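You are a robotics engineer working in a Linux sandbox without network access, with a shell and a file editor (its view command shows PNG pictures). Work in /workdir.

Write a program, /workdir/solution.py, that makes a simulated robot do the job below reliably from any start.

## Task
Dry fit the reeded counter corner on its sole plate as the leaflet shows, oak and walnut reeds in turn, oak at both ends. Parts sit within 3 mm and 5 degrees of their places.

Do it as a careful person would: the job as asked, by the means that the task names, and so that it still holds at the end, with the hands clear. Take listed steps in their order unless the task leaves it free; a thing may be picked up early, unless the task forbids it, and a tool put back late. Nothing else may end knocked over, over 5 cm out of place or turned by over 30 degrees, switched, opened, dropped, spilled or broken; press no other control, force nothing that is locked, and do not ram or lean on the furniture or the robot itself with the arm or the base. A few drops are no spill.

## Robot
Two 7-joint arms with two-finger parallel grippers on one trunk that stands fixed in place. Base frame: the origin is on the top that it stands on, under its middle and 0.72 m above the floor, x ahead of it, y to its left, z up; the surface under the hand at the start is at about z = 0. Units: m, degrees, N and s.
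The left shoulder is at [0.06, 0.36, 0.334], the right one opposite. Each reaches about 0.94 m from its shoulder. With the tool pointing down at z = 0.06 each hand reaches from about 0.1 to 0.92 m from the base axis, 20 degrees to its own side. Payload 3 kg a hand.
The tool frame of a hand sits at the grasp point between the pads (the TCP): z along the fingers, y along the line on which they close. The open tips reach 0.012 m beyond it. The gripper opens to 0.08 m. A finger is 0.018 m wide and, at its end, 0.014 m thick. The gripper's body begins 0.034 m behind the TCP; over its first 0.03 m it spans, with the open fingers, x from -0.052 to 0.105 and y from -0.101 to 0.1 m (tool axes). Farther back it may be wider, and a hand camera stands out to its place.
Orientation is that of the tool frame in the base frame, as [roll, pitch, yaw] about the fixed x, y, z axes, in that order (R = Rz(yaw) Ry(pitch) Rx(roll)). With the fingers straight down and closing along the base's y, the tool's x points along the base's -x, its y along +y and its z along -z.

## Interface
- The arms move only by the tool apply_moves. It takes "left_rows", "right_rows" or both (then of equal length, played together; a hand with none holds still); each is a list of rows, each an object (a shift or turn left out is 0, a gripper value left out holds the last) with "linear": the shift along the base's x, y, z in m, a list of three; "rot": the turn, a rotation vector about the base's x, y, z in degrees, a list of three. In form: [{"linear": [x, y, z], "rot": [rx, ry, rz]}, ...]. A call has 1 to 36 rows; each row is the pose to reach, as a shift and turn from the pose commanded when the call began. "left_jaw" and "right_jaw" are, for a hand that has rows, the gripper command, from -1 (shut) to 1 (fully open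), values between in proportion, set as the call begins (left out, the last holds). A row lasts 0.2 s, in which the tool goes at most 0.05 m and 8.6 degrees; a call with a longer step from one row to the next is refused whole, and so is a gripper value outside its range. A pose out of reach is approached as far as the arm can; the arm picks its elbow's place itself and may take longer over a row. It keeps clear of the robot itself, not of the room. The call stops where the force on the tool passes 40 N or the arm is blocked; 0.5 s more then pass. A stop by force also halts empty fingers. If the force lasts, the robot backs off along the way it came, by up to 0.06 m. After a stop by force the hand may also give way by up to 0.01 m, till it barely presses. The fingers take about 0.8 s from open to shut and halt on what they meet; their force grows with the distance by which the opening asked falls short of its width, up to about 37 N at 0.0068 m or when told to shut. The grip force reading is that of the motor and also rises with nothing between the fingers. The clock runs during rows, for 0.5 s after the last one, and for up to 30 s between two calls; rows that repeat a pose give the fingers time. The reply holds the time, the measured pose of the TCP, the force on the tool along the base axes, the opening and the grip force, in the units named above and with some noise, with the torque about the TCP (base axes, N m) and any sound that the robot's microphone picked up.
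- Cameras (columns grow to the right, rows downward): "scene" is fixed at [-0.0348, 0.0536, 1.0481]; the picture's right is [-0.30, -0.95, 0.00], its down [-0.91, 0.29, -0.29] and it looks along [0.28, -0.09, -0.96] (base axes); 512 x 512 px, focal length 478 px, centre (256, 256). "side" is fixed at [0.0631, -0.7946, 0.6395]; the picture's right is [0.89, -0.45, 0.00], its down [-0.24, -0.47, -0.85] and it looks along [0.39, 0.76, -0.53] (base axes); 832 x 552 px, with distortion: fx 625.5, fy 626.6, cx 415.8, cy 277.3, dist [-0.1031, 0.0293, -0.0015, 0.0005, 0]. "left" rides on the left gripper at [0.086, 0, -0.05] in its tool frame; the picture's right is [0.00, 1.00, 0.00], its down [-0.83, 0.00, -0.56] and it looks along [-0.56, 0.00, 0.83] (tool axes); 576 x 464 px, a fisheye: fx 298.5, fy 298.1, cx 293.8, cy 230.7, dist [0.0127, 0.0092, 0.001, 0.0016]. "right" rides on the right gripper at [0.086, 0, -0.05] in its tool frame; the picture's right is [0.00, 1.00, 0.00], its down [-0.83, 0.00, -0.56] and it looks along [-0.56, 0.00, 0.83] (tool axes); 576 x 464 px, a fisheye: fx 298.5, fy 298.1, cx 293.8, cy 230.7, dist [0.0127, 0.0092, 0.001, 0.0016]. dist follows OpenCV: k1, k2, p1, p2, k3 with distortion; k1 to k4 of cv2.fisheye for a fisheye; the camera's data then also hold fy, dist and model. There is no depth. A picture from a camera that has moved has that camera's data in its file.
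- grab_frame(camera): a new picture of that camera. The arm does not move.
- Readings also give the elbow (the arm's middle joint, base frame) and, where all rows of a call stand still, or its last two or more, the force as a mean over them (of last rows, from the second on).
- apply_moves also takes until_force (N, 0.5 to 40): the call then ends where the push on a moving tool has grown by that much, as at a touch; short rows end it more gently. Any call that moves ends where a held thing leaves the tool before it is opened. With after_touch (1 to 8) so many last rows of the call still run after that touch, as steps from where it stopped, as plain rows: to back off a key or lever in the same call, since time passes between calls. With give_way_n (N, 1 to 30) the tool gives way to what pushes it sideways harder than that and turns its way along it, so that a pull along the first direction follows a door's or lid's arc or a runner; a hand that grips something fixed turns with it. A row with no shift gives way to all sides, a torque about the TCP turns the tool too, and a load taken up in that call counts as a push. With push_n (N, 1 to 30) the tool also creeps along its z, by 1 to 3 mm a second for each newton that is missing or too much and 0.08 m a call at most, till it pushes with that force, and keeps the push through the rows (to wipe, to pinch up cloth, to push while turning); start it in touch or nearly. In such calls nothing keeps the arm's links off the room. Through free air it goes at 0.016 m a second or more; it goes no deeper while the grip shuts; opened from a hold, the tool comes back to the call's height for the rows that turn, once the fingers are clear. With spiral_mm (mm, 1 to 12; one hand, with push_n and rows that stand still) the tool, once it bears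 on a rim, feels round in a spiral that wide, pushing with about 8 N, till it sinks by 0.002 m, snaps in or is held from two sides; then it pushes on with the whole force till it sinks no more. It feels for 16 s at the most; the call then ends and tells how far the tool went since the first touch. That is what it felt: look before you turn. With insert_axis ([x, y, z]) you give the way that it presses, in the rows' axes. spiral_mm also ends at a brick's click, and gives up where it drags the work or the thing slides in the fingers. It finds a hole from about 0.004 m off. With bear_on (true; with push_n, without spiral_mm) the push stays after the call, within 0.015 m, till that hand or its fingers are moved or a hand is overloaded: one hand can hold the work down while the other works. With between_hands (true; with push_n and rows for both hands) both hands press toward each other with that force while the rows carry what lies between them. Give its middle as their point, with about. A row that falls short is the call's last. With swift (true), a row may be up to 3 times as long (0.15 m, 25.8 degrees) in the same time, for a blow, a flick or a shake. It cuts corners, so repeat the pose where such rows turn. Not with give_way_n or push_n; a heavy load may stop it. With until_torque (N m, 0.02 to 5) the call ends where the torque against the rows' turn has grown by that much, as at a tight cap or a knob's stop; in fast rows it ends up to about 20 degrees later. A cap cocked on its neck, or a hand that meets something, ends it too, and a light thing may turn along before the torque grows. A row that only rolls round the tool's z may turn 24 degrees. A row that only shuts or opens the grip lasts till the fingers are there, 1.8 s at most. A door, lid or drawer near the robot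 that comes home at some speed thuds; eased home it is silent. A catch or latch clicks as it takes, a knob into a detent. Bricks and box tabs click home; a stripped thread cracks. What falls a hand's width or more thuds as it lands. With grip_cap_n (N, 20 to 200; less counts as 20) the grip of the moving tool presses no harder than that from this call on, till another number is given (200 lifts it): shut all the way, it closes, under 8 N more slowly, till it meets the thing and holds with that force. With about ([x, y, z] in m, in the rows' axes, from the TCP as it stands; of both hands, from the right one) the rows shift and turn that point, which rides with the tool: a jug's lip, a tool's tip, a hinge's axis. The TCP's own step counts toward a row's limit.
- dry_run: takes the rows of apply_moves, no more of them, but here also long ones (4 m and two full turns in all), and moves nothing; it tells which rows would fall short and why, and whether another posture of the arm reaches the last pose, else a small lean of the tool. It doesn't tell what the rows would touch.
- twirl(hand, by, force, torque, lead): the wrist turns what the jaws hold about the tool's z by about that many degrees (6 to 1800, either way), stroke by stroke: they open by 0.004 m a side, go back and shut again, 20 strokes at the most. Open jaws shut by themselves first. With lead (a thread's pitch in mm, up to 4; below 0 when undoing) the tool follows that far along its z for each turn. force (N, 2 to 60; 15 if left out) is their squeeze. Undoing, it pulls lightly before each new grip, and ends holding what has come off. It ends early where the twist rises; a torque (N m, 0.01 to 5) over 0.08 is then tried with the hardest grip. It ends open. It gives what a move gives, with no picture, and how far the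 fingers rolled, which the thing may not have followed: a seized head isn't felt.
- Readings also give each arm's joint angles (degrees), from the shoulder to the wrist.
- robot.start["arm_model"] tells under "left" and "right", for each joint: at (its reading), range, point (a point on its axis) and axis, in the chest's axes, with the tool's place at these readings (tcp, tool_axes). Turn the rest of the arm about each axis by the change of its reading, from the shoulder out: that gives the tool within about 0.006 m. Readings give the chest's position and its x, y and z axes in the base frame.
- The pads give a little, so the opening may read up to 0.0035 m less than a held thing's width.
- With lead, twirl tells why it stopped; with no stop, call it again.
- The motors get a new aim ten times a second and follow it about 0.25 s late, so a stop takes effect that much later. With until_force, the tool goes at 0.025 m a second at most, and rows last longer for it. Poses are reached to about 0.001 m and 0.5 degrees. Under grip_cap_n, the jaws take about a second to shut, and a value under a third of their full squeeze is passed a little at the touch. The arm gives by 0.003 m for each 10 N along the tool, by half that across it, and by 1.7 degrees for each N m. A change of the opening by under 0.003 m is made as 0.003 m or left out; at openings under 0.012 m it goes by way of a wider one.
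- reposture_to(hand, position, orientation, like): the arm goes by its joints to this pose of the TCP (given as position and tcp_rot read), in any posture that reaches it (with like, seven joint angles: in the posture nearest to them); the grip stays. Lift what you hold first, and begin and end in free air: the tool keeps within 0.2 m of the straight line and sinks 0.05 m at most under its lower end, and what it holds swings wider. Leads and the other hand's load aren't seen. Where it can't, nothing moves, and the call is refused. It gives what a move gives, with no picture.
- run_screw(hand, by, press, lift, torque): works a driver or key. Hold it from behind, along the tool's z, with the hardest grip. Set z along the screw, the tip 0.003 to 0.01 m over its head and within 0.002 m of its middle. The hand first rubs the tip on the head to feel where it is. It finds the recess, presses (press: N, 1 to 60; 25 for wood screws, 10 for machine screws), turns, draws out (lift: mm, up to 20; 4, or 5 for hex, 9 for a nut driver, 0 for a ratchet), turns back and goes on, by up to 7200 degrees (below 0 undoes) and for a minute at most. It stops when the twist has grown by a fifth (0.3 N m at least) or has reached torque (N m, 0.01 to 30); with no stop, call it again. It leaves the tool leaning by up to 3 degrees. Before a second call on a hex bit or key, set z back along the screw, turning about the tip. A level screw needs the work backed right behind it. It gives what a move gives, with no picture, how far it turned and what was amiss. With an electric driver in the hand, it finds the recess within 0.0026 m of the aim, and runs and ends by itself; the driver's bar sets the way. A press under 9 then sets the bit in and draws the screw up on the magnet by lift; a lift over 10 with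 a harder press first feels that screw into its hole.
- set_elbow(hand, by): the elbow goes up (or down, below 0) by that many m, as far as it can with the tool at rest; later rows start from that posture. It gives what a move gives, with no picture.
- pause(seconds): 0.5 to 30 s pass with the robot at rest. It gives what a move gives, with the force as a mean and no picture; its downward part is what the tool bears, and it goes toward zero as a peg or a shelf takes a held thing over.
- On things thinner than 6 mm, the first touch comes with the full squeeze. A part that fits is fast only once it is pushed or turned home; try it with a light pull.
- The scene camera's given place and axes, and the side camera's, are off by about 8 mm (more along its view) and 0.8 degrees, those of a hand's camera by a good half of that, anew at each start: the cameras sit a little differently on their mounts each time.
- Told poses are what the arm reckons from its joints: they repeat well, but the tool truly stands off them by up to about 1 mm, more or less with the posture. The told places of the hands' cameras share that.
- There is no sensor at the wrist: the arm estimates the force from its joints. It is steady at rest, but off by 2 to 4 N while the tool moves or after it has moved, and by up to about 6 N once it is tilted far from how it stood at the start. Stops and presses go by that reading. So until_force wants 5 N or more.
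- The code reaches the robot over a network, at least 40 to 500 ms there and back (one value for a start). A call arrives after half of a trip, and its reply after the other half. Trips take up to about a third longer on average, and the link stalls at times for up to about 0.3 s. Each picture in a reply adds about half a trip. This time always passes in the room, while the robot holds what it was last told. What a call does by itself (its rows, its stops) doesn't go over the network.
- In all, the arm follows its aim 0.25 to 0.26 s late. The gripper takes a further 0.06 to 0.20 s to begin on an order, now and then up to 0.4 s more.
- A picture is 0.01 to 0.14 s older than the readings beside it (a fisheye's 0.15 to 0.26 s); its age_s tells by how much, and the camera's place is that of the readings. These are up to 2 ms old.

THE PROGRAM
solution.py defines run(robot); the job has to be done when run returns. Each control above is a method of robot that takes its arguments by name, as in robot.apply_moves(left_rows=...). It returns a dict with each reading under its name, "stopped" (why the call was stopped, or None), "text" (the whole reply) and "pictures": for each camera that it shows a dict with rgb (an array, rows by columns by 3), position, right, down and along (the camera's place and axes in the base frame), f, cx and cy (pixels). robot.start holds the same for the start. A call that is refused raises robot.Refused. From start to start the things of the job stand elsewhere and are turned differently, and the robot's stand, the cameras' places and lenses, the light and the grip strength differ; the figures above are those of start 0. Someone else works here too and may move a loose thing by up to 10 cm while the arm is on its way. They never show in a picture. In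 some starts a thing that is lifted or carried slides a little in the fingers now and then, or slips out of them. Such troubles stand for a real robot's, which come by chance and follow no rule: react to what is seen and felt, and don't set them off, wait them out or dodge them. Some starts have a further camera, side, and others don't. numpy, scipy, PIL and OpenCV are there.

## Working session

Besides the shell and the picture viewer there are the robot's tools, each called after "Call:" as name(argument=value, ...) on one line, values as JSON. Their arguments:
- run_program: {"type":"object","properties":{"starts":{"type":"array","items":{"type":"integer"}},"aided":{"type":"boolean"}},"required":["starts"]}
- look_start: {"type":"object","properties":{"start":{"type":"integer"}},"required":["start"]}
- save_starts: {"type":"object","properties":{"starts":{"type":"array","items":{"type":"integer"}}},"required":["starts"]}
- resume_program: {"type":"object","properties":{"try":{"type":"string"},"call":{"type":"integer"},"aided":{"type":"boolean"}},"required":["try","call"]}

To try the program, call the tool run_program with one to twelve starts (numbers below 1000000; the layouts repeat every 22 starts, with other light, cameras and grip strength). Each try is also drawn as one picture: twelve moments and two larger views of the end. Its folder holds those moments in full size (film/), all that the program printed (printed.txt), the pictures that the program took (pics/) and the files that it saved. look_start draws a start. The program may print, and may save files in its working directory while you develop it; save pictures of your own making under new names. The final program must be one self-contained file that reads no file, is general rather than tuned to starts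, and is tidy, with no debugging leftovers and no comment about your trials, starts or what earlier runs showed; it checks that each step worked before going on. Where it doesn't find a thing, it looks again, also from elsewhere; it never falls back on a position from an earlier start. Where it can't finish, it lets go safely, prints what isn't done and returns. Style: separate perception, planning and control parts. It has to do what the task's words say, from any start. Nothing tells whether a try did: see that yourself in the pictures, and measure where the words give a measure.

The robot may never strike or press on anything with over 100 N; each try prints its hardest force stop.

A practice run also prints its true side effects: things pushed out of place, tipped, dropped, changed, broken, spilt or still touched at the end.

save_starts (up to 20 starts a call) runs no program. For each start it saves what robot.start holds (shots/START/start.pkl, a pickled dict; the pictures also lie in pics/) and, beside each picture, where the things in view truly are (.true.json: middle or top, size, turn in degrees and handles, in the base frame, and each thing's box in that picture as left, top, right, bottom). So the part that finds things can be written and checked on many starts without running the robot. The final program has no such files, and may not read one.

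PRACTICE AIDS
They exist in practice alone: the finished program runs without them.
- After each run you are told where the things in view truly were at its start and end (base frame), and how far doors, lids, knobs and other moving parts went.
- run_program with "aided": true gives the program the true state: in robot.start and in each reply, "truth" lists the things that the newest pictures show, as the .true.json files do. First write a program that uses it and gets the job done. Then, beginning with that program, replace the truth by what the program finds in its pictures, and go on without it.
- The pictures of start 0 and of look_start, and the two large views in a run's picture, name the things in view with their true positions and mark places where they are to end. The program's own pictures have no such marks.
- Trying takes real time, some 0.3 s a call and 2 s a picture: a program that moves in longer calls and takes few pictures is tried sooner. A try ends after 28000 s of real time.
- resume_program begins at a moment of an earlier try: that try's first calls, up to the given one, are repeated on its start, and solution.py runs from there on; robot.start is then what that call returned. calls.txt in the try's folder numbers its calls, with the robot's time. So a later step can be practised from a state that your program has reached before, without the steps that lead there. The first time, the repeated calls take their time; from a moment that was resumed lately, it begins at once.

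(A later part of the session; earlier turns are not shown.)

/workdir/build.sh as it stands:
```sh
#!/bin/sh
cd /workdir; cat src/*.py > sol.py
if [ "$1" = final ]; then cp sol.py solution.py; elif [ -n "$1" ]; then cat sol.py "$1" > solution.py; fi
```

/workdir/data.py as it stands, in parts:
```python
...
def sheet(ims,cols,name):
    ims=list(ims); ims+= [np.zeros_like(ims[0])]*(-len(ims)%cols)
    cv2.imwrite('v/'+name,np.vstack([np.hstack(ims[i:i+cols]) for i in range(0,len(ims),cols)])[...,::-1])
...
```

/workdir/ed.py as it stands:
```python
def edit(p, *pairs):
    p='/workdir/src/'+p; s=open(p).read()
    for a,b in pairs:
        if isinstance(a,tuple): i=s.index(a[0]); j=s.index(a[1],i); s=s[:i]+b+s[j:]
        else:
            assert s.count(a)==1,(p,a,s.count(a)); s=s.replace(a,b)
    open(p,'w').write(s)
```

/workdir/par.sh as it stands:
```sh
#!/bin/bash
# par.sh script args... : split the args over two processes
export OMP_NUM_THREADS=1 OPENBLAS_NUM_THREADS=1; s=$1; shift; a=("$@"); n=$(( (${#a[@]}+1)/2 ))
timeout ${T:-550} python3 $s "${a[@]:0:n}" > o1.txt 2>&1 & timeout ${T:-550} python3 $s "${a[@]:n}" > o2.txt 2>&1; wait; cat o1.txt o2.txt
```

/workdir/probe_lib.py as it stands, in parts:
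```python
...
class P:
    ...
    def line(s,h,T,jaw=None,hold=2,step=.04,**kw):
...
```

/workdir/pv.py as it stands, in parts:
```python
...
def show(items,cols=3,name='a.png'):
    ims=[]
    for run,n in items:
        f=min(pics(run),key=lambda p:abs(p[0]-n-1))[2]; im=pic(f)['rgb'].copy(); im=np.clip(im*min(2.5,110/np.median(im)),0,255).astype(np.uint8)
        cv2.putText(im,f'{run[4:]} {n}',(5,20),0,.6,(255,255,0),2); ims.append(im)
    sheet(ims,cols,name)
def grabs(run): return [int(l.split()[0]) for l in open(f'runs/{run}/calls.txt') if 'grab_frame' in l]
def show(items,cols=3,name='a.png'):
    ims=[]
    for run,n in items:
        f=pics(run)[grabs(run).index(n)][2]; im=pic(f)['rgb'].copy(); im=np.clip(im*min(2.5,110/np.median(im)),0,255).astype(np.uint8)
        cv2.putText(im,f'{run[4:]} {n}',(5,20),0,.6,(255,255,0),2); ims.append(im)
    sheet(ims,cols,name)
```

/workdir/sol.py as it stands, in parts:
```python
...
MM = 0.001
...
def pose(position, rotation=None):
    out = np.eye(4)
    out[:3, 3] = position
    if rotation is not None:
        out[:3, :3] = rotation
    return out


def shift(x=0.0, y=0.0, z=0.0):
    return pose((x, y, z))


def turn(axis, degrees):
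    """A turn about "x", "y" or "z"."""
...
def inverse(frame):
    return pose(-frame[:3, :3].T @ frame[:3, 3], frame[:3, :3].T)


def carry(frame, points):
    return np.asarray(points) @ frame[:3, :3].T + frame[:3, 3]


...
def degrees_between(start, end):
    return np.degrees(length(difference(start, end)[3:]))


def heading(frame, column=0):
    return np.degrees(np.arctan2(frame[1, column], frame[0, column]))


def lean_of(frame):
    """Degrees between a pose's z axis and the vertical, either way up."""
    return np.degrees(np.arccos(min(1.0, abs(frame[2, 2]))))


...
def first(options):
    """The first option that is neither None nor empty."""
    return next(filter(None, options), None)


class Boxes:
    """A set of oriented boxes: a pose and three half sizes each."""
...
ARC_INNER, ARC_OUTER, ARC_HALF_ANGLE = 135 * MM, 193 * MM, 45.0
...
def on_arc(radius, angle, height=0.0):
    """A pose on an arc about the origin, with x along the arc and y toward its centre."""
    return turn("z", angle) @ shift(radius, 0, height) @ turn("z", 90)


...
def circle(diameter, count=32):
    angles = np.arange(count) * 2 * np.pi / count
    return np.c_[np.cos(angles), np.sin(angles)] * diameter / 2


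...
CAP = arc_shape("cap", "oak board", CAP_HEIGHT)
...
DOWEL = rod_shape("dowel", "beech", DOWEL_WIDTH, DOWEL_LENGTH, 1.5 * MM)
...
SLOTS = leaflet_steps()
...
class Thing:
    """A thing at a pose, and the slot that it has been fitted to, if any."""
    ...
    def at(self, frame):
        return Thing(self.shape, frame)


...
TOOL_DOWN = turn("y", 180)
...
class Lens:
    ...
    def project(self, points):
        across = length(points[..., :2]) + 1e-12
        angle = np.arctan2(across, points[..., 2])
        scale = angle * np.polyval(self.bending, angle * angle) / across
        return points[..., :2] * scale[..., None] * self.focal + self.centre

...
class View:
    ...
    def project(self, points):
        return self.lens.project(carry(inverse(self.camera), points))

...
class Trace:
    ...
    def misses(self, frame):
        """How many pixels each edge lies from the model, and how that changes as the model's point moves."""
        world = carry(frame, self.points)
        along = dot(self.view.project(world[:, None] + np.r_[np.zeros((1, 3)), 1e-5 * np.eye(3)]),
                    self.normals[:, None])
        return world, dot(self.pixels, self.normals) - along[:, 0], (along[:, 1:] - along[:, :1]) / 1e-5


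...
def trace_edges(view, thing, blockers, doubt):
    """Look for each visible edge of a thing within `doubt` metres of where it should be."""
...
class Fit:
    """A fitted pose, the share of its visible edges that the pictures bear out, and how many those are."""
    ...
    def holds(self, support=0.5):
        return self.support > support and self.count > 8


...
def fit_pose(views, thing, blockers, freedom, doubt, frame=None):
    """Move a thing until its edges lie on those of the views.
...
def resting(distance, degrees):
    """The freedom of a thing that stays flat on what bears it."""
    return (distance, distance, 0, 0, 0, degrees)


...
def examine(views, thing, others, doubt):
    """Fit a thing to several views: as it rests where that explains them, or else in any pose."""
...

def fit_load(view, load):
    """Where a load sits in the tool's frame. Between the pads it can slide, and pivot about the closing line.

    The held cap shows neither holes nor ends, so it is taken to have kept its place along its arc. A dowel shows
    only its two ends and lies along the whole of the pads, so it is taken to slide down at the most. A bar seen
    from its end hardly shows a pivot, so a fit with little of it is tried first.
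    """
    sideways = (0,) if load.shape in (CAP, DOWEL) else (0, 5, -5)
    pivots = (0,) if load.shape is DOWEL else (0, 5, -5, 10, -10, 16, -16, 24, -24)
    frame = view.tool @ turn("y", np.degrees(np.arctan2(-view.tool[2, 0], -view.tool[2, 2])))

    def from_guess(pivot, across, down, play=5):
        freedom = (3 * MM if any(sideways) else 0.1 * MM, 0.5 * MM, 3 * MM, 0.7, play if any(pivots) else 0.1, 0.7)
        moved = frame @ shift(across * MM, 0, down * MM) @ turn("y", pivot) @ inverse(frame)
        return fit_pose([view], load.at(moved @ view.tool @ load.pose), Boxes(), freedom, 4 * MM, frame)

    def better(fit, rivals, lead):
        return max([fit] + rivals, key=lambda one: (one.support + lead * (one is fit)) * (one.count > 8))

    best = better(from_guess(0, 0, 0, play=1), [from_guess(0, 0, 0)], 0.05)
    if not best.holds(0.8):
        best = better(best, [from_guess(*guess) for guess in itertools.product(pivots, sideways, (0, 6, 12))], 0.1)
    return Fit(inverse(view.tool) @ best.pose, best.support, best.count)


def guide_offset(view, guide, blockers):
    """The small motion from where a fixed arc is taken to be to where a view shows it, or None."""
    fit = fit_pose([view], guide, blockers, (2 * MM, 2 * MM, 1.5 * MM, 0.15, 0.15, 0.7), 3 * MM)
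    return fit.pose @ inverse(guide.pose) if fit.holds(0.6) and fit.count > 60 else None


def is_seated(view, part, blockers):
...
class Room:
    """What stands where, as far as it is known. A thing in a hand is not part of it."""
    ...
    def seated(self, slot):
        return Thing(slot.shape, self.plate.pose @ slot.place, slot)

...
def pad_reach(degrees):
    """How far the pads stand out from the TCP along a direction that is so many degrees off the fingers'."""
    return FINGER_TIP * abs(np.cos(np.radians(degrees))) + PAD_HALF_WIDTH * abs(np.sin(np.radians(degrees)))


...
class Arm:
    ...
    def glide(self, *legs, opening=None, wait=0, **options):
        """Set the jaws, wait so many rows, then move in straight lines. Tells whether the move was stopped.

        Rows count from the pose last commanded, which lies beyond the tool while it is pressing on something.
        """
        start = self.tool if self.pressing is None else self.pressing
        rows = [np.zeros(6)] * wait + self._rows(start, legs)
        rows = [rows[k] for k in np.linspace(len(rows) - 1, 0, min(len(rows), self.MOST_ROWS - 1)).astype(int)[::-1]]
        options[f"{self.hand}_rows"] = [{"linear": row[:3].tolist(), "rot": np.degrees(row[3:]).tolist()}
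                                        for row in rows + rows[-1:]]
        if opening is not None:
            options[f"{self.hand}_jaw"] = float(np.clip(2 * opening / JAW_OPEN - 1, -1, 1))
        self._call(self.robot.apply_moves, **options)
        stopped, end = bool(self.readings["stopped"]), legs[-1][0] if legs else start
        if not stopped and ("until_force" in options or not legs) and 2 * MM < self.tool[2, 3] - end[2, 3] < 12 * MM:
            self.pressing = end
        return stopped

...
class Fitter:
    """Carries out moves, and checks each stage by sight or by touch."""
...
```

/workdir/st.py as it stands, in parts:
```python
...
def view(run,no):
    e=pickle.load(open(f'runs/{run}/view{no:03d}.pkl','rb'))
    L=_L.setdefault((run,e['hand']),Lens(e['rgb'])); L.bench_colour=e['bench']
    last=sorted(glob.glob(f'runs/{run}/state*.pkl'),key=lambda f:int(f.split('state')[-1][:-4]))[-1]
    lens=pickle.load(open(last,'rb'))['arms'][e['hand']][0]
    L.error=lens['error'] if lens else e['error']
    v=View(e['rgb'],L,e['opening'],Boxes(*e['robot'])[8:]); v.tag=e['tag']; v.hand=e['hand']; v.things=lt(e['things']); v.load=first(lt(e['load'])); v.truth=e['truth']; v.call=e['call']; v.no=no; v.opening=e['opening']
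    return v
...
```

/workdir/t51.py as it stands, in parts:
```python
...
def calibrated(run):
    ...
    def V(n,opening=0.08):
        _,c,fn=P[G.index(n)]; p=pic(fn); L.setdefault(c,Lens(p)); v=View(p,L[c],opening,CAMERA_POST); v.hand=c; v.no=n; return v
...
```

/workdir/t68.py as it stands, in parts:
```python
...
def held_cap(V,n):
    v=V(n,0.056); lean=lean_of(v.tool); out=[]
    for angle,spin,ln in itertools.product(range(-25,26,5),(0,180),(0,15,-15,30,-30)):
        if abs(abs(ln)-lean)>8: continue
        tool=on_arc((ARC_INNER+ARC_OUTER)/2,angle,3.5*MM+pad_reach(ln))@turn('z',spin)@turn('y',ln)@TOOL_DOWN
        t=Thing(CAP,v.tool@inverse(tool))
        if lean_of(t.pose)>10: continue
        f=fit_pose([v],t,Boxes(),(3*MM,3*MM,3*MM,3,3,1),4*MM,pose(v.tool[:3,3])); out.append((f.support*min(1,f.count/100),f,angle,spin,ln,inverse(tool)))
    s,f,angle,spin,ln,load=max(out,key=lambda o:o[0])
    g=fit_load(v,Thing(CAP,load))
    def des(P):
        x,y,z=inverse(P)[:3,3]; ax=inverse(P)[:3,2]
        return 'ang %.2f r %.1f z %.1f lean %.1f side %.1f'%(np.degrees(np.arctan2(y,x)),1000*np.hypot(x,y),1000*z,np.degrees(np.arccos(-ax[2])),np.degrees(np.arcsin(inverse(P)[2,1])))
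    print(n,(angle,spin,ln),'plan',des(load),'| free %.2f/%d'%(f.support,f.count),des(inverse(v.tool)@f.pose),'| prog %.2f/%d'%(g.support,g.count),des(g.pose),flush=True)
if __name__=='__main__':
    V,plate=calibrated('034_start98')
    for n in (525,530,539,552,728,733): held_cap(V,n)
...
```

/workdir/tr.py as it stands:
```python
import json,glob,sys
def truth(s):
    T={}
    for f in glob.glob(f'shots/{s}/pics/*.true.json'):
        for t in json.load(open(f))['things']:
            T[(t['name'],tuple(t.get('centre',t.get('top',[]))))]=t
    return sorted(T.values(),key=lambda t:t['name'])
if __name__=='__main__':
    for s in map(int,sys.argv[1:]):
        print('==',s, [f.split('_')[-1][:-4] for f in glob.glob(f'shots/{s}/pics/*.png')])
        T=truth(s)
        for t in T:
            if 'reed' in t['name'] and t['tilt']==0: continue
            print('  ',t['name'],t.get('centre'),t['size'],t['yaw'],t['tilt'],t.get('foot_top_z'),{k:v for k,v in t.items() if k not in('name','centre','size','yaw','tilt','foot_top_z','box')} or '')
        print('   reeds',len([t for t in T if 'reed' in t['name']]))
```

```bash
cd /workdir && cp -r src src_bak11 && python3 - <<'EOF'
from ed import edit
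edit('30_search.py',(('def fit_load(view, load):','def guide_offset('),'''def fit_load(view, load):
    """Where a load sits in the tool's frame. Between the pads it can slide, and pivot about the closing line.

    The held cap shows no holes, so it is taken to have kept its place along its arc unless an end of it shows
    otherwise. A dowel shows only its two ends and lies along the whole of the pads, so it is taken to slide down at
    the most. A bar seen from its end hardly shows a pivot, so a fit with little of it is tried first.
    """
    sideways = (0,) if load.shape in (CAP, DOWEL) else (0, 5, -5)
    pivots = (0,) if load.shape is DOWEL else (0, 5, -5, 10, -10, 16, -16, 24, -24)
    frame = view.tool @ turn("y", np.degrees(np.arctan2(-view.tool[2, 0], -view.tool[2, 2])))

    def fitted(start, play=5, slides=any(sideways)):
        freedom = (3 * MM if slides else 0.1 * MM, 0.5 * MM, 3 * MM, 0.7, play if any(pivots) else 0.1, 0.7)
        return fit_pose([view], load.at(start), Boxes(), freedom, 4 * MM, frame)

    def from_guess(pivot, across, down):
        return fitted(frame @ shift(across * MM, 0, down * MM) @ turn("y", pivot) @ inverse(frame) @ assumed)

    def better(fit, rivals, lead):
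        return max([fit] + rivals, key=lambda one: (one.support + lead * (one is fit)) * (one.count > 8))

    assumed = view.tool @ load.pose
    best = better(fitted(assumed, play=1), [fitted(assumed)], 0.05)
    if not best.holds(0.8):
        best = better(best, [from_guess(*guess) for guess in itertools.product(pivots, sideways, (0, 6, 12))], 0.1)
    if load.shape is CAP:
        best = better(best, [fitted(best.pose, slides=True)], 0.04)
    return Fit(inverse(view.tool) @ best.pose, best.support, best.count)


'''))
EOF
./build.sh && sed -n '/^def fit_load/,/^def is_seated/p' src/30_search.py | tail -12 && cat > t70.py <<'EOF'
from t51 import *
import solution_v3 as old, io, contextlib
def des(P):
    x,y,z=inverse(P)[:3,3]; return np.degrees(np.arctan2(y,x)),1000*np.hypot(x,y),1000*z,np.degrees(np.arccos(-inverse(P)[2,2]))
for run in sys.argv[1:]:
    with contextlib.redirect_stdout(io.StringIO()): V,plate=calibrated(run)
    G=grabs(run); n=G[-2] if run!='034_start98' else 530
    calls=[l.split() for l in open(f'runs/{run}/calls.txt')]; nm=sum(c[3]=='apply_moves' for c in calls if n<int(c[0])<G[G.index(n)+1])
    v=V(n,0.056); lean=lean_of(v.tool); out=[]
    goal=Room([plate],True).seated([s for s in SLOTS if s.shape is CAP][0])
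    loc=inverse(goal.pose)@pose(0.12*goal.pose[:3,0])@v.tool; angle=5*round(np.degrees(np.arctan2(loc[1,3],loc[0,3]))/5)
    for spin,ln in itertools.product((0,180),(0,15,-15,30,-30)):
        tool=on_arc((ARC_INNER+ARC_OUTER)/2,angle,3.5*MM+pad_reach(ln))@turn('z',spin)@turn('y',ln)@TOOL_DOWN
        out.append((degrees_between(tool,loc),spin,ln,inverse(tool)))
    _,spin,ln,load=min(out,key=lambda o:o[0])
    new=fit_load(v,Thing(CAP,load))
    fr=v.tool@turn("y", np.degrees(np.arctan2(-v.tool[2, 0], -v.tool[2, 2])))
    lock=fit_pose([v],Thing(CAP,v.tool@load),Boxes(),(.1*MM,.5*MM,3*MM,.7,5,.7),4*MM,fr)
    free=fit_pose([v],Thing(CAP,lock.pose),Boxes(),(3*MM,.5*MM,3*MM,.7,5,.7),4*MM,fr)
    f=lambda P:'%.2f %.1f %.1f %.1f'%tuple(np.array(des(P))-(angle,164,0,abs(ln)))
    print(run[4:],(angle,spin,ln),'moves',nm,'| lock %.2f'%lock.support,f(inverse(v.tool)@lock.pose),'| free %.2f'%free.support,f(inverse(v.tool)@free.pose),'| new %.2f'%new.support,f(new.pose),flush=True)
EOF
T=560 ./par.sh t70.py $(cd runs; ls -d 033_* 034_*); python3 -c "
from sol import *
print(Fitter.NUDGES)"
```

```text
    if load.shape is CAP:
        best = better(best, [fitted(best.pose, slides=True)], 0.04)
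    return Fit(inverse(view.tool) @ best.pose, best.support, best.count)


def guide_offset(view, guide, blockers):
    """The small motion from where a fixed arc is taken to be to where a view shows it, or None."""
    fit = fit_pose([view], guide, blockers, (2 * MM, 2 * MM, 1.5 * MM, 0.15, 0.15, 0.7), 3 * MM)
    return fit.pose @ inverse(guide.pose) if fit.holds(0.6) and fit.count > 60 else None


def is_seated(view, part, blockers):
start100 (0, 0, 0) moves 6 | lock 0.90 0.00 0.0 17.0 0.1 | free 0.90 0.03 0.0 17.0 0.1 | new 0.90 0.00 0.0 17.0 0.0
start105 (5, 0, 0) moves 6 | lock 0.85 0.00 0.6 16.5 0.7 | free 0.83 0.00 0.7 16.5 0.8 | new 0.85 0.00 0.6 16.5 0.7
start106 (-15, 0, 0) moves 6 | lock 0.82 -0.05 -0.2 16.0 0.9 | free 0.86 -0.11 0.0 15.9 0.9 | new 0.83 -0.05 -0.2 16.0 0.9
start107 (-5, 180, 30) moves 6 | lock 0.97 -0.01 -0.2 20.5 0.0 | free 0.99 -0.34 -0.1 20.3 0.4 | new 0.97 -0.01 -0.2 20.5 0.0
start115 (-15, 0, 0) moves 6 | lock 0.64 -0.00 -0.2 16.1 0.5 | free 0.81 -0.26 -0.4 16.2 1.0 | new 0.81 -0.25 -0.4 16.2 1.0
start88 (0, 0, 0) moves 6 | lock 0.87 0.00 0.5 16.8 0.1 | free 0.87 0.05 0.6 16.8 0.2 | new 0.87 0.00 0.5 16.8 0.1
start89 (-5, 180, 0) moves 6 | lock 0.87 -0.00 -0.3 16.0 0.7 | free 0.86 0.03 -0.4 16.0 0.9 | new 0.87 -0.00 -0.3 16.0 0.6
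start90 (0, 0, 0) moves 6 | lock 0.85 0.00 0.6 16.6 0.2 | free 0.83 0.07 0.7 16.5 0.3 | new 0.85 0.00 0.6 16.6 0.2
start91 (0, 0, 0) moves 6 | lock 0.86 0.00 0.3 16.0 0.7 | free 0.86 0.03 0.3 16.0 0.8 | new 0.86 0.00 0.3 16.0 0.7
start92 (10, 0, 0) moves 6 | lock 0.91 0.00 0.1 15.6 0.7 | free 0.90 -0.02 0.1 15.6 1.0 | new 0.89 0.00 0.0 15.6 0.7
start94 (-10, 180, 15) moves 6 | lock 0.97 -0.00 -0.0 18.4 0.3 | free 0.97 0.01 -0.0 18.4 0.3 | new 0.97 -0.00 0.0 18.4 0.2
start95 (0, 0, 0) moves 6 | lock 0.87 -0.01 0.2 20.0 0.2 | free 0.88 0.02 0.2 20.0 0.3 | new 0.87 -0.01 0.2 20.0 0.2
start101 (-15, 180, 0) moves 34 | lock 0.61 0.00 -1.2 15.8 0.3 | free 0.63 0.02 -1.4 15.9 0.5 | new 0.61 0.00 -1.2 15.8 0.2
start102 (-5, 180, 30) moves 6 | lock 0.91 -0.00 -0.3 19.4 -0.0 | free 0.98 -0.66 -0.3 19.5 -0.0 | new 0.99 -0.66 -0.3 19.5 -0.0
start103 (0, 0, 0) moves 6 | lock 0.91 0.00 -0.1 16.7 0.5 | free 0.90 0.00 -0.1 16.6 0.5 | new 0.92 0.00 -0.1 16.7 0.5
start104 (10, 0, 0) moves 10 | lock 0.89 -0.00 -0.3 17.5 0.1 | free 0.90 -0.06 -0.3 17.5 0.1 | new 0.89 -0.00 -0.3 17.5 0.1
start108 (-20, 180, 30) moves 6 | lock 0.93 -0.00 -0.0 18.6 1.5 | free 0.94 -0.02 -0.1 18.6 1.6 | new 0.93 -0.00 -0.0 18.6 1.4
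start109 (0, 0, 0) moves 6 | lock 0.87 -0.00 0.4 16.5 0.4 | free 0.88 0.03 0.4 16.4 0.6 | new 0.86 -0.00 0.3 16.5 0.3
start121 (0, 0, 0) moves 6 | lock 0.87 0.00 0.1 15.9 0.9 | free 0.86 0.07 0.1 15.9 1.0 | new 0.87 0.00 0.1 15.9 0.9
start127 (0, 0, 0) moves 6 | lock 0.84 -0.00 -0.2 15.9 0.6 | free 0.84 -0.07 -0.3 16.0 0.7 | new 0.83 -0.00 -0.2 15.9 0.6
start137 (15, 0, 0) moves 6 | lock 0.62 -0.01 1.1 14.8 3.9 | free 0.65 0.02 0.8 15.6 5.0 | new 0.93 -0.69 -0.1 18.2 5.8
start96 (10, 0, 0) moves 6 | lock 0.88 0.00 0.1 16.8 0.9 | free 0.88 -0.07 0.1 16.8 1.0 | new 0.88 0.00 0.1 16.8 0.9
start97 (0, 0, 0) moves 6 | lock 0.88 0.00 0.4 17.0 0.3 | free 0.88 -0.03 0.4 17.0 0.4 | new 0.88 0.00 0.4 17.0 0.3
start98 (-5, 180, 30) moves 7 | lock 0.73 0.05 -0.2 24.2 -1.3 | free 0.98 -0.91 -0.3 24.7 -0.4 | new 0.88 0.19 -0.3 24.8 -0.5
[(0, 0), (1.5, 0), (-1.5, 0), (0, 1.5), (0, -1.5), (1.5, 1.5), (1.5, -1.5), (-1.5, 1.5), (-1.5, -1.5), (3, 0), (-3, 0), (3, 1.5), (3, -1.5), (-3, 1.5), (-3, -1.5)]
```

```bash
cd /workdir && python3 - <<'EOF'
s=open('t70.py').read()
s=s[:s.index('    new=fit_load')]+'''    best=fit_load(v,Thing(CAP,load)); P=v.tool@best.pose
    fr=v.tool@turn("y", np.degrees(np.arctan2(-v.tool[2, 0], -v.tool[2, 2])))
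    fs=[fit_pose([v],Thing(CAP,P@turn('z',a)),Boxes(),(3*MM,.5*MM,3*MM,.7,5,.7),4*MM,fr) for a in (0,1,-1,2,-2)]
    f=lambda x,P:'%.2f/%d %+.2f'%(x.support,x.count,des(P)[0]-angle)
    print(run[9:],(angle,spin,ln),nm,'|',f(best,best.pose),'||',' | '.join(f(x,inverse(v.tool)@x.pose) for x in fs),flush=True)
'''
open('t71.py','w').write(s)
EOF
cp src/30_search.py v/30_new.py; cp src_bak11/30_search.py src/; ./build.sh; T=560 ./par.sh t71.py $(cd runs; ls -d 033_* 034_*); cp v/30_new.py src/30_search.py; ./build.sh;  python3 -c "
from pv import *
g=grabs('034_start101'); show([('034_start101',n) for n in g[-5:-1]],4)"
```

```text
100 (0, 0, 0) 6 | 0.90/84 +0.00 || 0.90/84 +0.04 | 0.90/84 -0.99 | 0.87/84 +1.01 | 0.87/84 -1.99 | 0.90/84 +2.01
105 (5, 0, 0) 6 | 0.85/89 +0.00 || 0.83/89 -0.01 | 0.82/88 -0.93 | 0.86/90 +0.87 | 0.81/91 -1.89 | 0.81/90 +2.06
106 (-15, 0, 0) 6 | 0.83/116 -0.05 || 0.86/117 -0.11 | 0.66/116 -0.94 | 0.70/116 +0.93 | 0.70/114 -1.96 | 0.71/114 +1.88
107 (-5, 180, 30) 6 | 0.97/109 -0.01 || 0.98/108 -0.33 | 0.99/107 -0.42 | 0.88/108 +0.91 | 0.88/108 -2.09 | 0.88/106 +1.90
115 (-15, 0, 0) 6 | 0.81/107 -0.25 || 0.82/107 -0.26 | 0.69/106 -1.37 | 0.66/106 +0.62 | 0.64/105 -2.26 | 0.70/105 +1.47
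88 (0, 0, 0) 6 | 0.87/84 +0.00 || 0.87/84 +0.05 | 0.89/86 -1.01 | 0.88/85 +0.99 | 0.88/85 -2.01 | 0.89/86 +1.99
89 (-5, 180, 0) 6 | 0.87/94 -0.00 || 0.86/94 +0.03 | 0.89/93 -1.01 | 0.90/95 +1.04 | 0.90/95 -1.96 | 0.89/93 +1.99
90 (0, 0, 0) 6 | 0.85/89 +0.00 || 0.84/90 +0.08 | 0.84/88 -0.96 | 0.84/89 +1.01 | 0.84/89 -1.99 | 0.84/88 +2.04
91 (0, 0, 0) 6 | 0.86/99 +0.00 || 0.86/99 +0.04 | 0.88/100 -1.06 | 0.87/102 +0.91 | 0.87/102 -2.09 | 0.88/100 +1.94
92 (10, 0, 0) 6 | 0.89/99 +0.00 || 0.90/99 -0.00 | 0.89/99 -0.97 | 0.89/98 +1.04 | 0.89/98 -1.96 | 0.88/100 +2.02
94 (-10, 180, 15) 6 | 0.97/91 -0.00 || 0.96/91 +0.01 | 0.99/90 -1.01 | 0.96/91 +0.98 | 0.96/91 -2.02 | 0.99/90 +1.99
95 (0, 0, 0) 6 | 0.87/97 -0.01 || 0.86/97 +0.01 | 0.86/99 -1.02 | 0.87/98 +0.98 | 0.87/98 -2.02 | 0.86/99 +1.98
101 (-15, 180, 0) 34 | 0.61/106 +0.00 || 0.62/106 +0.02 | 0.63/107 -0.71 | 0.61/108 +1.03 | 0.61/108 -1.70 | 0.63/107 +2.06
102 (-5, 180, 30) 6 | 0.91/102 -0.00 || 0.99/103 -0.66 | 0.98/101 -0.77 | 0.89/103 +1.04 | 0.89/104 -1.97 | 0.88/102 +2.00
103 (0, 0, 0) 6 | 0.92/82 +0.00 || 0.91/82 +0.00 | 0.91/83 -1.00 | 0.90/83 +1.01 | 0.90/83 -1.99 | 0.91/83 +2.00
104 (10, 0, 0) 10 | 0.89/93 -0.00 || 0.90/93 -0.06 | 0.90/91 -1.03 | 0.89/93 +0.96 | 0.89/93 -2.04 | 0.90/91 +1.97
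108 (-20, 180, 30) 6 | 0.93/103 -0.00 || 0.93/104 -0.02 | 0.95/104 -1.00 | 0.94/104 +1.03 | 0.94/104 -1.97 | 0.95/104 +2.00
109 (0, 0, 0) 6 | 0.86/90 -0.00 || 0.88/91 +0.03 | 0.88/93 -1.08 | 0.88/93 +1.03 | 0.88/93 -1.97 | 0.88/93 +1.92
121 (0, 0, 0) 6 | 0.87/97 +0.00 || 0.86/98 +0.07 | 0.86/98 -0.98 | 0.86/99 +1.00 | 0.84/99 -1.96 | 0.85/99 +1.95
127 (0, 0, 0) 6 | 0.83/101 -0.00 || 0.85/101 -0.10 | 0.87/103 -1.03 | 0.84/104 +0.79 | 0.81/100 -2.03 | 0.83/103 +1.89
137 (15, 0, 0) 6 | 0.93/95 -0.69 || 0.92/94 -0.68 | 0.91/93 -1.67 | 0.91/95 +0.26 | 0.91/95 -2.74 | 0.91/93 +1.33
96 (10, 0, 0) 6 | 0.88/107 +0.00 || 0.88/108 -0.07 | 0.86/109 -0.72 | 0.89/109 +0.63 | 0.81/108 -1.99 | 0.81/111 +1.94
97 (0, 0, 0) 6 | 0.88/89 +0.00 || 0.89/90 -0.03 | 0.89/90 -0.95 | 0.90/91 +1.03 | 0.90/91 -1.97 | 0.89/90 +2.05
98 (-5, 180, 30) 7 | 0.88/107 +0.19 || 0.88/107 +0.18 | 0.98/109 -0.96 | 0.87/108 +1.11 | 0.99/110 -1.04 | 0.86/109 +2.22
```

View /workdir/v/a.png

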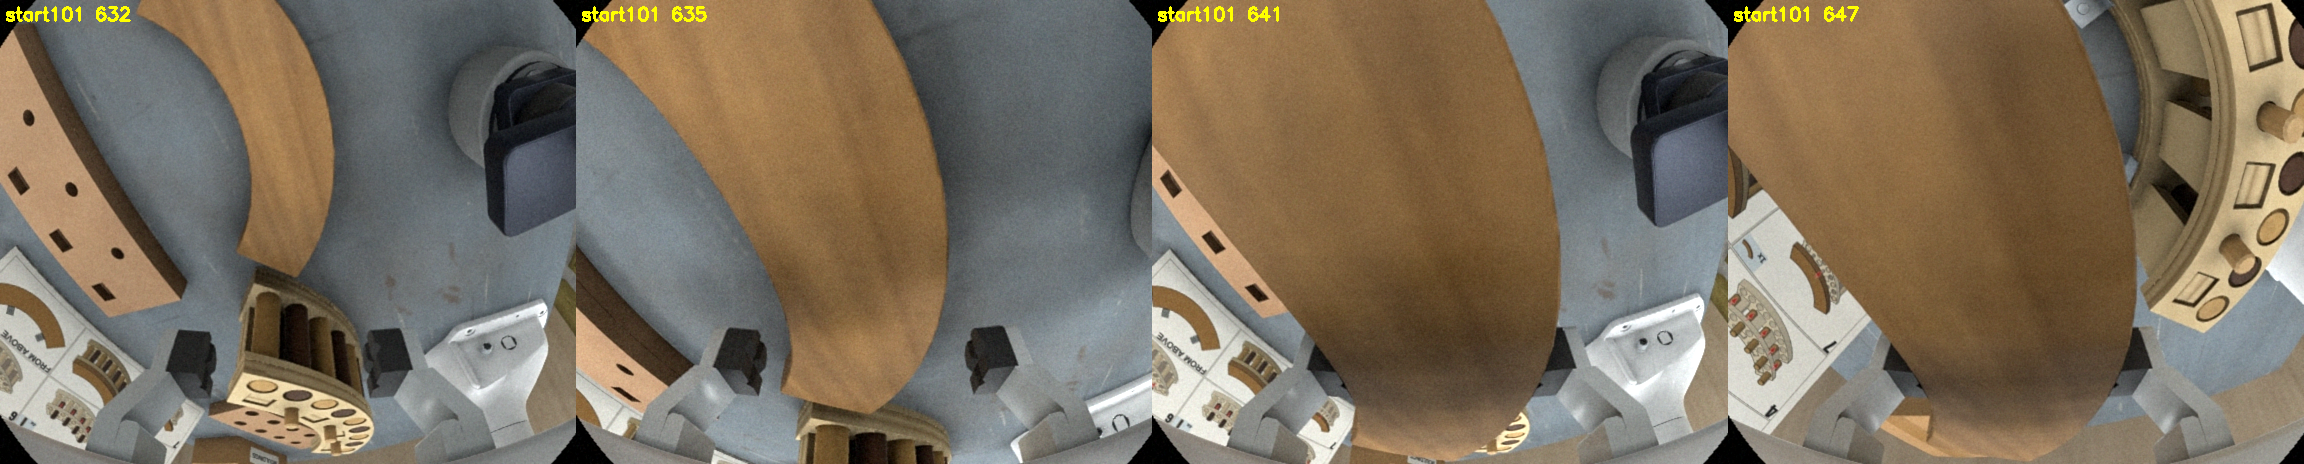

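```bash
cd /workdir && sed -n 52,194p src/20_perception.py; grep -n "^def " data.py
```

```text
class View:
    """One picture of a hand's camera, with the pose of the tool and the robot's parts at that moment."""

    def __init__(self, picture, lens, opening, links):
        axes = np.array([picture["right"], picture["down"], picture["along"]]).T
        self.told = pose(picture["position"], Rotation.from_matrix(axes).as_matrix())
        self.tool = self.told @ inverse(CAMERA_MOUNT)
        self.lens = lens
        self.robot = (fingers(opening).grown(1 * MM) + PALM[:2]).placed(self.tool) + links
        self.image = cv2.GaussianBlur(picture["rgb"].astype(np.float32), (0, 0), 0.7)
        if lens.bench_colour is None:
            lens.bench_colour = self._bench_colour()

    @property
    def camera(self):
        return self.told @ self.lens.error

    @property
    def eye(self):
        return self.camera[:3, 3]

    def project(self, points):
        return self.lens.project(carry(inverse(self.camera), points))

    def _bench_colour(self):
        """The log colour of the bench top, which is cooler than what stands on it and darker than the leaflet."""
        spots = lattice(np.arange(0.1, 0.6, 0.01), np.arange(-0.4, 0.4, 0.01), [0])
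        colours = np.log(self.colours(spots[self.sees(spots, Boxes())]) + 4)
        warmth = colours[:, 0] - colours[:, 2]
        return np.median(colours[warmth < np.percentile(warmth, 40)], 0)

    def colours(self, points):
        return lookup(self.image, self.project(points)[None])[0] if len(points) else np.zeros((0, 3))

    def likeness(self, material, colours=None):
        """From 0 to 1, how much each pixel, or each of the given colours, looks like a material."""
        logs = np.log((self.image if colours is None else colours) + 4) - self.lens.bench_colour
        red, yellow = np.moveaxis(-np.diff(logs), -1, 0)
        measures = np.degrees(np.arctan2(yellow, red)), np.hypot(red, yellow), logs[..., 1]
        like = 1.0
        for values, (low, high), blur in zip(measures, MATERIALS[material], (2.5, 0.04, 0.1)):
            like = like * ramp(values, low - blur, low + blur) * ramp(-values, -high - blur, -high + blur)
        return like

    def sees(self, points, blockers, slack=1 * MM):
        """Which points lie in the picture with neither the robot nor a blocker in front of them."""
        seen = self.lens.covers(self.project(points))
        rays = points[seen] - self.eye
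        seen[seen] = (self.robot + blockers).hits(self.eye, unit(rays)) > length(rays) - slack
        return seen

    def depths(self, boxes):
        """A half-size picture of the distance to the nearest of the boxes."""
        rays = self.lens.coarse_rays
        return boxes.placed(inverse(self.camera)).hits(np.zeros(3), rays.reshape(-1, 3)).reshape(rays.shape[:2])


# =============================================================================
# Perception: fitting a model's edges to pictures
# =============================================================================

@dataclass
class Trace:
    """Edges found in one view: the model's points, the normals there and the pixels found."""
    view: View
    points: np.ndarray
    normals: np.ndarray
    pixels: np.ndarray
    weights: np.ndarray
    sharp: np.ndarray

    def misses(self, frame):
        """How many pixels each edge lies from the model, and how that changes as the model's point moves."""
        world = carry(frame, self.points)
        along = dot(self.view.project(world[:, None] + np.r_[np.zeros((1, 3)), 1e-5 * np.eye(3)]),
                    self.normals[:, None])
        return world, dot(self.pixels, self.normals) - along[:, 0], (along[:, 1:] - along[:, :1]) / 1e-5


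def visible_edges(view, thing, blockers):
    """Those samples of a thing's edges that a view should show, with the way out of the thing at each."""
    shape = thing.shape
    edges = shape.edges @ thing.pose[:3, :3].T
    edges[:, 0] += thing.pose[:3, 3]
    facing = dot(edges[:, 2:], view.eye - edges[:, :1]) > 0
    outline = facing[:, 0] != facing[:, 1]
    index = np.flatnonzero(np.where(shape.rims, facing[:, 0], outline))
    if shape is STUD:
        blockers = blockers + thing.boxes.grown(-1.6 * MM)
    index = index[view.sees(edges[index, 0], blockers)]
    outward = edges[index, 3] + np.where(shape.rims[index, None], 0.0, edges[index, 2])
    return index, edges[index, 0], edges[index, 1], outward, outline[index]


def trace_edges(view, thing, blockers, doubt):
    """Look for each visible edge of a thing within `doubt` metres of where it should be."""
    shape = thing.shape
    index, world, tangents, outward, outline = visible_edges(view, thing, blockers)
    if len(index) < 8:
        return None
    pixels = view.project(world)
    along = view.project(world + 1e-4 * tangents) - pixels
    weights = np.minimum(1.0, length(along) * shape.spacing / 1e-4 / 2.5)
    along = unit(along)
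    normals = along[:, ::-1] * (1, -1)
    normals *= np.sign(dot(view.project(world + 1e-4 * outward) - pixels, normals))[:, None]

    reach = np.clip(doubt * view.lens.focal[0] / np.median(length(world - view.eye)), 2.0, 16.0)
    steps = np.arange(-np.ceil(reach) - 3, np.ceil(reach) + 3.1, 0.5)
    line = pixels[:, None] + normals[:, None] * steps[:, None]
    colours = sum(lookup(view.image, line + k * along[:, None]) for k in (-1, 0, 1)) / 3
    slopes = 2 * gaussian_filter1d(colours, 1.0, axis=1, order=1) / (colours.mean((1, 2))[:, None, None] + 10)
    inside = np.roll(colours, 4, 1)
    darkening = np.maximum(-slopes[..., :2].mean(-1), 0)
    if shape.bright:
        strength = darkening
    else:
        like = view.likeness(shape.material, inside)
        own = unit((inside * (like[..., None] + 0.01)).sum(1))[:, None]
        shading = dot(slopes, own)
        tinting = length(slopes - shading[..., None] * own)
        strength = np.where(outline[:, None], np.hypot(2.5 * tinting, 0.3 * shading), darkening) * (0.3 + 0.7 * like)

    peaks = (strength >= np.roll(strength, 1, 1)) & (strength > np.roll(strength, -1, 1)) & (np.abs(steps) <= reach)
    best = (peaks * strength * np.exp(-0.5 * (steps / (0.7 * reach)) ** 2)).argmax(1).clip(1, len(steps) - 2)
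    rows = np.arange(len(best))
    before, top, after = (strength[rows, best + k] for k in (-1, 0, 1))
    offsets = steps[best] + 0.25 * np.clip((before - after) / (before - 2 * top + after - 1e-9), -1, 1)
    sharp = ramp(top, 0.025, 0.07) * peaks[rows, best]
    return Trace(view, shape.edges[index, 0], normals, pixels + normals * offsets[:, None], weights, sharp)


def trust(trace, misses, tolerance):
    """Weights that fade out faint edges and strays; neighbouring samples err alike, so each counts little."""
    return trace.weights * trace.sharp / (1 + (misses / tolerance) ** 2) ** 2


def tolerance_of(misses):
    return max(0.7, 2.0 * np.median(np.abs(misses)))


def narrowing(doubt):
    return [doubt, doubt / 1.5, doubt / 2.5, min(doubt / 4, 1.5 * MM), min(doubt / 4, 1 * MM)]
5:def load(path):
12:def draw(v,things,scale=1,gain=None,hide=True):
18:def sheet(ims,cols,name):
23:def truth(st):
33:def stno(run): return int(run.split('start')[1])
34:def calibrated(run):
45:def things(run): return [Thing(SHN[n],p) for n,p in pickle.load(open(f'runs/{run}/things.pkl','rb'))]
46:def topview(things,extra=(),size=1100,y0=None):
```

```bash
cd /workdir && cat > t72.py <<'EOF'
from t51 import *
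def des(P):
    x,y,z=inverse(P)[:3,3]; return 'ang %.2f r %.1f z %.1f pivot %.1f roll %.1f'%(np.degrees(np.arctan2(y,x)),1000*np.hypot(x,y),1000*z,np.degrees(np.arcsin(inverse(P)[2,0])),np.degrees(np.arcsin(inverse(P)[2,1])))
def over(v,P):
    im=np.clip(v.image*min(2.5,110/np.median(v.image)),0,255).astype(np.uint8); im=cv2.resize(im,None,fx=1.5,fy=1.5)
    t=trace_edges(v,Thing(CAP,P),Boxes(),1*MM); m=t.misses(P)[1]
    for p,mm,sh in zip(v.project(carry(P,t.points)),m,t.sharp): cv2.circle(im,tuple(int(k) for k in (p+.5)*1.5),2,(0,255,0) if abs(mm)<1.2 and sh>.5 else (255,0,0),-1)
    return im
V,plate=calibrated('034_start101'); ims=[]
load=inverse(on_arc(164*MM,-15,3.5*MM+pad_reach(0))@turn('z',180)@TOOL_DOWN)
for n in (641,647):
    v=V(n,0.056); f=fit_load(v,Thing(CAP,load)); print(n,'%.2f'%f.support,des(f.pose),'tool lean %.1f'%lean_of(v.tool))
    fr=v.tool@turn("y", np.degrees(np.arctan2(-v.tool[2, 0], -v.tool[2, 2])))
    if n==647: ims.append(over(v,v.tool@f.pose))
    R=[]
    for pv,dn,rl in itertools.product((0,3,-3,6,-6),(0,3),(0,2,-2)):
        g=fit_pose([v],Thing(CAP,fr@shift(z=dn*MM)@turn('y',pv)@turn('x',rl)@inverse(fr)@v.tool@load),Boxes(),(.1*MM,1*MM,3*MM,2,5,2),5*MM,fr); R.append(g)
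    R.sort(key=lambda g:-g.support)
    for g in R[:3]: print('   %.2f/%d'%(g.support,g.count),des(inverse(v.tool)@g.pose))
ims.append(over(v,R[0].pose)); sheet(ims,2,'a.png')
EOF
python3 t72.py
```

```text
641 0.71 ang -15.00 r 162.9 z 15.6 pivot 0.3 roll 0.0 tool lean 0.1
   0.76/107 ang -15.10 r 162.5 z 16.0 pivot 0.4 roll 0.7
   0.75/106 ang -14.99 r 162.5 z 16.0 pivot 0.4 roll 0.6
   0.75/106 ang -15.00 r 162.6 z 15.9 pivot 0.4 roll 0.6
647 0.61 ang -15.00 r 162.8 z 15.8 pivot 0.2 roll -0.0 tool lean 0.3
   0.63/105 ang -15.00 r 162.5 z 16.0 pivot 0.5 roll 0.8
   0.63/105 ang -15.00 r 162.5 z 16.0 pivot 0.5 roll 0.9
   0.63/107 ang -14.94 r 162.6 z 16.0 pivot 0.4 roll 0.5
```

View /workdir/v/a.png

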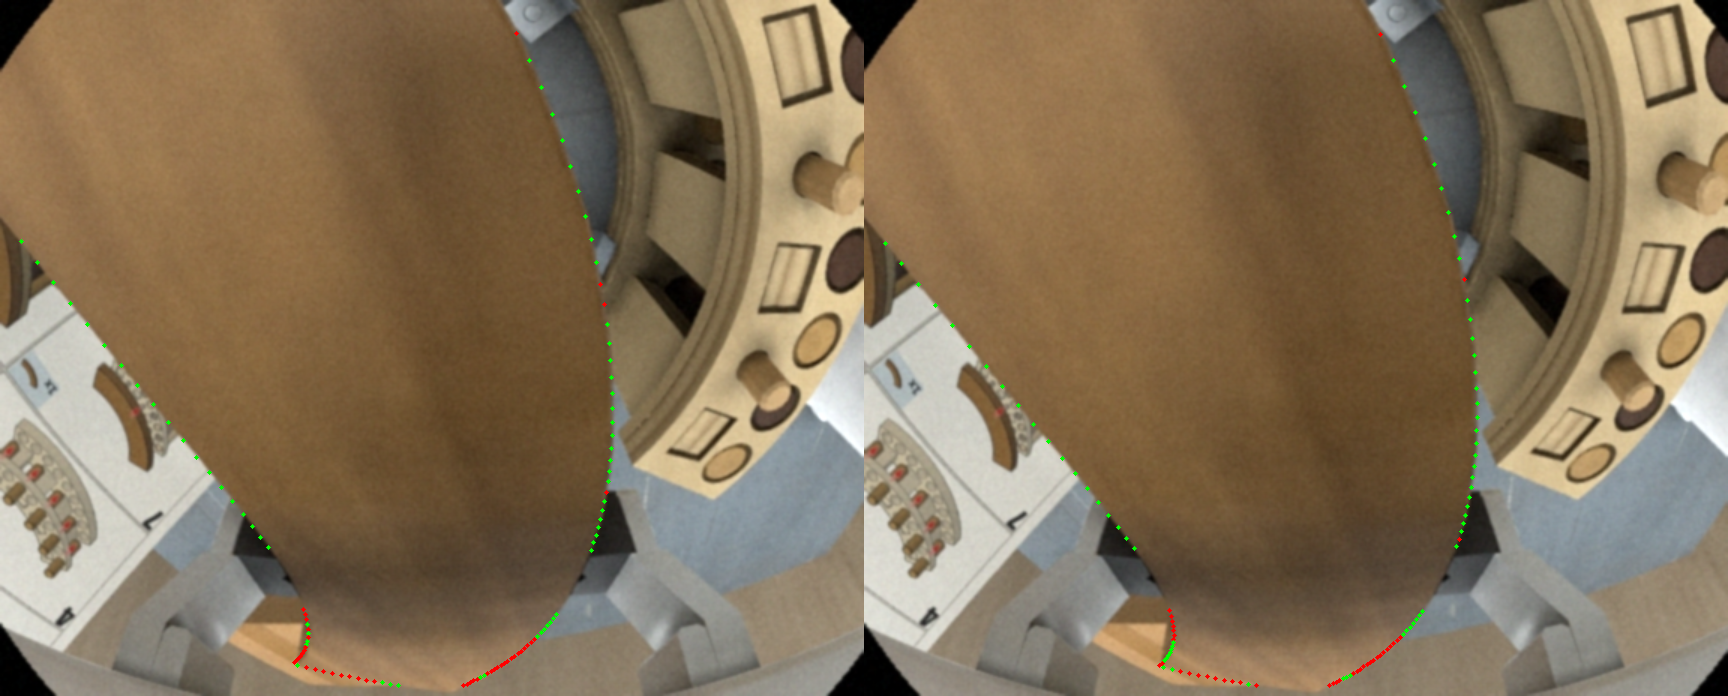

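```bash
cd /workdir && cat > t73.py <<'EOF'
from t51 import *
import io, contextlib
def ang(P,tool):
    x,y,z=(inverse(P)@tool)[:3,3]; return np.degrees(np.arctan2(y,x)),1000*np.hypot(x,y)
for run in sys.argv[1:]:
    with contextlib.redirect_stdout(io.StringIO()): V,plate=calibrated(run)
    G=grabs(run); k=len(G)-2 if run!='034_start98' else G.index(530)
    calls=[l.split() for l in open(f'runs/{run}/calls.txt')]; nm=sum(c[3]=='apply_moves' for c in calls if G[k]<int(c[0])<G[k+1])
    hi,near,up=V(G[k-3],.07),V(G[k-2],.078),V(G[k-1],.056); lean=lean_of(near.tool); out=[]
    for angle,spin,ln in itertools.product(range(-20,21,5),(0,180),(0,15,-15,30,-30)):
        if abs(abs(ln)-lean)>5: continue
        tool=on_arc(164*MM,angle,3.5*MM+pad_reach(ln))@turn('z',spin)@turn('y',ln)@TOOL_DOWN
        P=near.tool@inverse(tool); 
        if lean_of(P)>5: continue
        P=pose(P[:3,3]*(1,1,0))@turn('z',heading(P))
        f=fit_pose([hi],Thing(CAP,P),Boxes(),resting(4*MM,3),4*MM); out.append((f.support,angle,spin,ln,f))
    _,angle,spin,ln,f=max(out,key=lambda o:o[0]); cap=Thing(CAP,f.pose)
    r=[examine(vs,cap,[plate],3*MM) for vs in ([hi],[near],[hi,near])]
    fz=fit_pose([hi,near],cap,Boxes(),(3*MM,3*MM,2*MM,.3,.3,3),3*MM)
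    print(run[9:],(angle,spin,ln),nm,' | '.join('%.2f/%d %+.2f r%.1f'%(x.support,x.count,ang(x.pose,near.tool)[0]-angle,ang(x.pose,near.tool)[1]) for x in r+[fz]),'z %.1f'%(1000*fz.pose[2,3]),'h %.2f %.2f'%(hi.tool[2,3],near.tool[2,3]),flush=True)
EOF
T=560 ./par.sh t73.py $(cd runs; ls -d 033_* 034_*)
```

```text
100 (5, 0, 0) 6 0.31/190 -0.92 r159.8 | 0.15/179 -1.50 r160.2 | 0.22/368 -0.91 r159.8 | 0.24/369 -1.43 r160.3 z 2.8 h 0.17 0.07
105 (5, 0, 0) 6 0.96/180 +0.10 r163.5 | 0.69/162 +0.02 r164.2 | 0.94/343 +0.03 r163.5 | 0.92/343 +0.06 r163.4 z -0.0 h 0.17 0.05
106 (-15, 0, 0) 6 0.93/216 -0.15 r163.4 | 0.79/206 -0.33 r163.6 | 0.96/424 -0.27 r163.3 | 0.96/424 -0.26 r163.0 z 0.8 h 0.17 0.05
107 (-5, 180, 30) 6 0.97/218 -0.04 r163.8 | 0.80/164 +0.12 r164.1 | 0.98/383 -0.16 r164.0 | 0.98/383 -0.17 r163.8 z -0.2 h 0.17 0.05
115 (-15, 0, 0) 6 0.92/216 +0.00 r163.8 | 0.79/204 -0.18 r164.2 | 0.95/423 -0.12 r163.7 | 0.93/422 -0.13 r163.6 z -0.1 h 0.17 0.05
88 (0, 0, 0) 6 0.98/196 -0.10 r163.7 | 0.69/182 +0.01 r164.7 | 0.88/380 -0.17 r163.9 | 0.91/380 -0.22 r163.6 z 0.9 h 0.17 0.05
89 (-5, 180, 0) 6 0.97/191 +0.19 r164.4 | 0.66/173 +0.07 r164.9 | 0.92/368 +0.54 r164.3 | 0.92/369 +0.63 r164.2 z -1.1 h 0.17 0.05
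90 (0, 0, 0) 6 0.91/192 +0.12 r163.3 | 0.67/176 +0.39 r164.1 | 0.91/372 -0.27 r163.3 | 0.89/372 -0.35 r163.1 z 0.1 h 0.17 0.05
91 (0, 0, 0) 6 0.95/197 +0.00 r164.3 | 0.70/182 -0.19 r164.6 | 0.96/380 +0.01 r164.3 | 0.94/380 -0.02 r164.1 z -0.0 h 0.17 0.05
92 (10, 0, 0) 6 0.96/182 +0.04 r163.7 | 0.76/165 -0.33 r164.4 | 0.92/347 +0.03 r164.0 | 0.89/348 -0.05 r163.8 z 0.3 h 0.17 0.05
94 (-10, 180, 15) 6 0.99/218 -0.14 r163.9 | 0.91/153 -0.20 r163.9 | 0.95/371 -0.17 r163.9 | 0.97/373 -0.23 r163.7 z -0.1 h 0.17 0.05
95 (0, 0, 0) 6 0.94/194 +0.28 r164.7 | 0.69/177 +0.31 r165.1 | 0.95/375 +0.11 r164.6 | 0.91/374 +0.13 r164.5 z -0.0 h 0.17 0.05
101 (-15, 180, 0) 34 0.98/167 +0.21 r164.3 | 0.69/146 +0.72 r164.4 | 0.88/318 +1.88 r164.0 | 0.90/314 +0.63 r163.9 z -0.5 h 0.17 0.05
102 (-5, 180, 30) 6 0.99/218 +0.35 r164.4 | 0.79/163 +0.32 r164.4 | 0.91/381 +0.33 r164.4 | 0.94/381 +0.40 r164.1 z 0.2 h 0.17 0.05
103 (15, 0, 0) 6 0.28/175 +0.15 r161.2 | 0.19/162 +0.40 r159.5 | 0.23/337 +0.19 r160.8 | 0.64/327 +0.38 r163.5 z 22.1 h 0.17 0.07
104 (10, 0, 0) 10 0.95/177 -0.03 r163.8 | 0.64/160 +0.56 r164.7 | 0.98/341 -0.64 r163.6 | 0.96/341 -0.74 r163.3 z -1.0 h 0.17 0.05
108 (-20, 180, 30) 6 0.97/218 -0.05 r164.6 | 0.87/174 +0.06 r164.4 | 0.90/393 +0.01 r164.5 | 0.89/393 -0.10 r164.6 z -0.2 h 0.17 0.05
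109 (0, 0, 0) 6 0.98/199 +0.12 r164.4 | 0.78/183 +0.02 r164.6 | 0.97/383 +0.11 r164.3 | 0.96/383 +0.12 r164.2 z 0.3 h 0.17 0.05
121 (0, 0, 0) 6 0.98/194 +0.16 r163.8 | 0.72/176 +0.09 r164.5 | 0.96/371 +0.10 r163.9 | 0.97/371 +0.12 r163.7 z -0.0 h 0.17 0.05
127 (0, 0, 0) 6 0.98/195 -0.03 r164.2 | 0.71/178 -0.10 r164.2 | 0.85/374 -0.03 r164.2 | 0.86/374 -0.14 r163.9 z 1.1 h 0.17 0.05
137 (15, 0, 0) 6 0.94/172 +0.02 r164.2 | 0.67/152 +0.23 r164.7 | 0.93/327 -0.46 r164.0 | 0.91/327 -0.55 r163.9 z -1.0 h 0.17 0.05
96 (10, 0, 0) 6 0.97/180 -0.18 r163.8 | 0.62/157 +0.05 r164.6 | 0.90/338 -0.40 r164.0 | 0.90/339 -0.57 r163.8 z -0.9 h 0.17 0.05
97 (0, 0, 0) 6 0.86/199 +0.12 r163.6 | 0.59/186 +0.11 r164.7 | 0.87/386 +0.17 r163.6 | 0.87/386 +0.18 r163.3 z 1.0 h 0.16 0.05
98 (-5, 180, 30) 7 0.97/218 +0.32 r163.7 | 0.93/157 +0.46 r163.5 | 0.95/375 +0.44 r163.6 | 0.97/376 +0.32 r163.5 z -0.7 h 0.17 0.05
```

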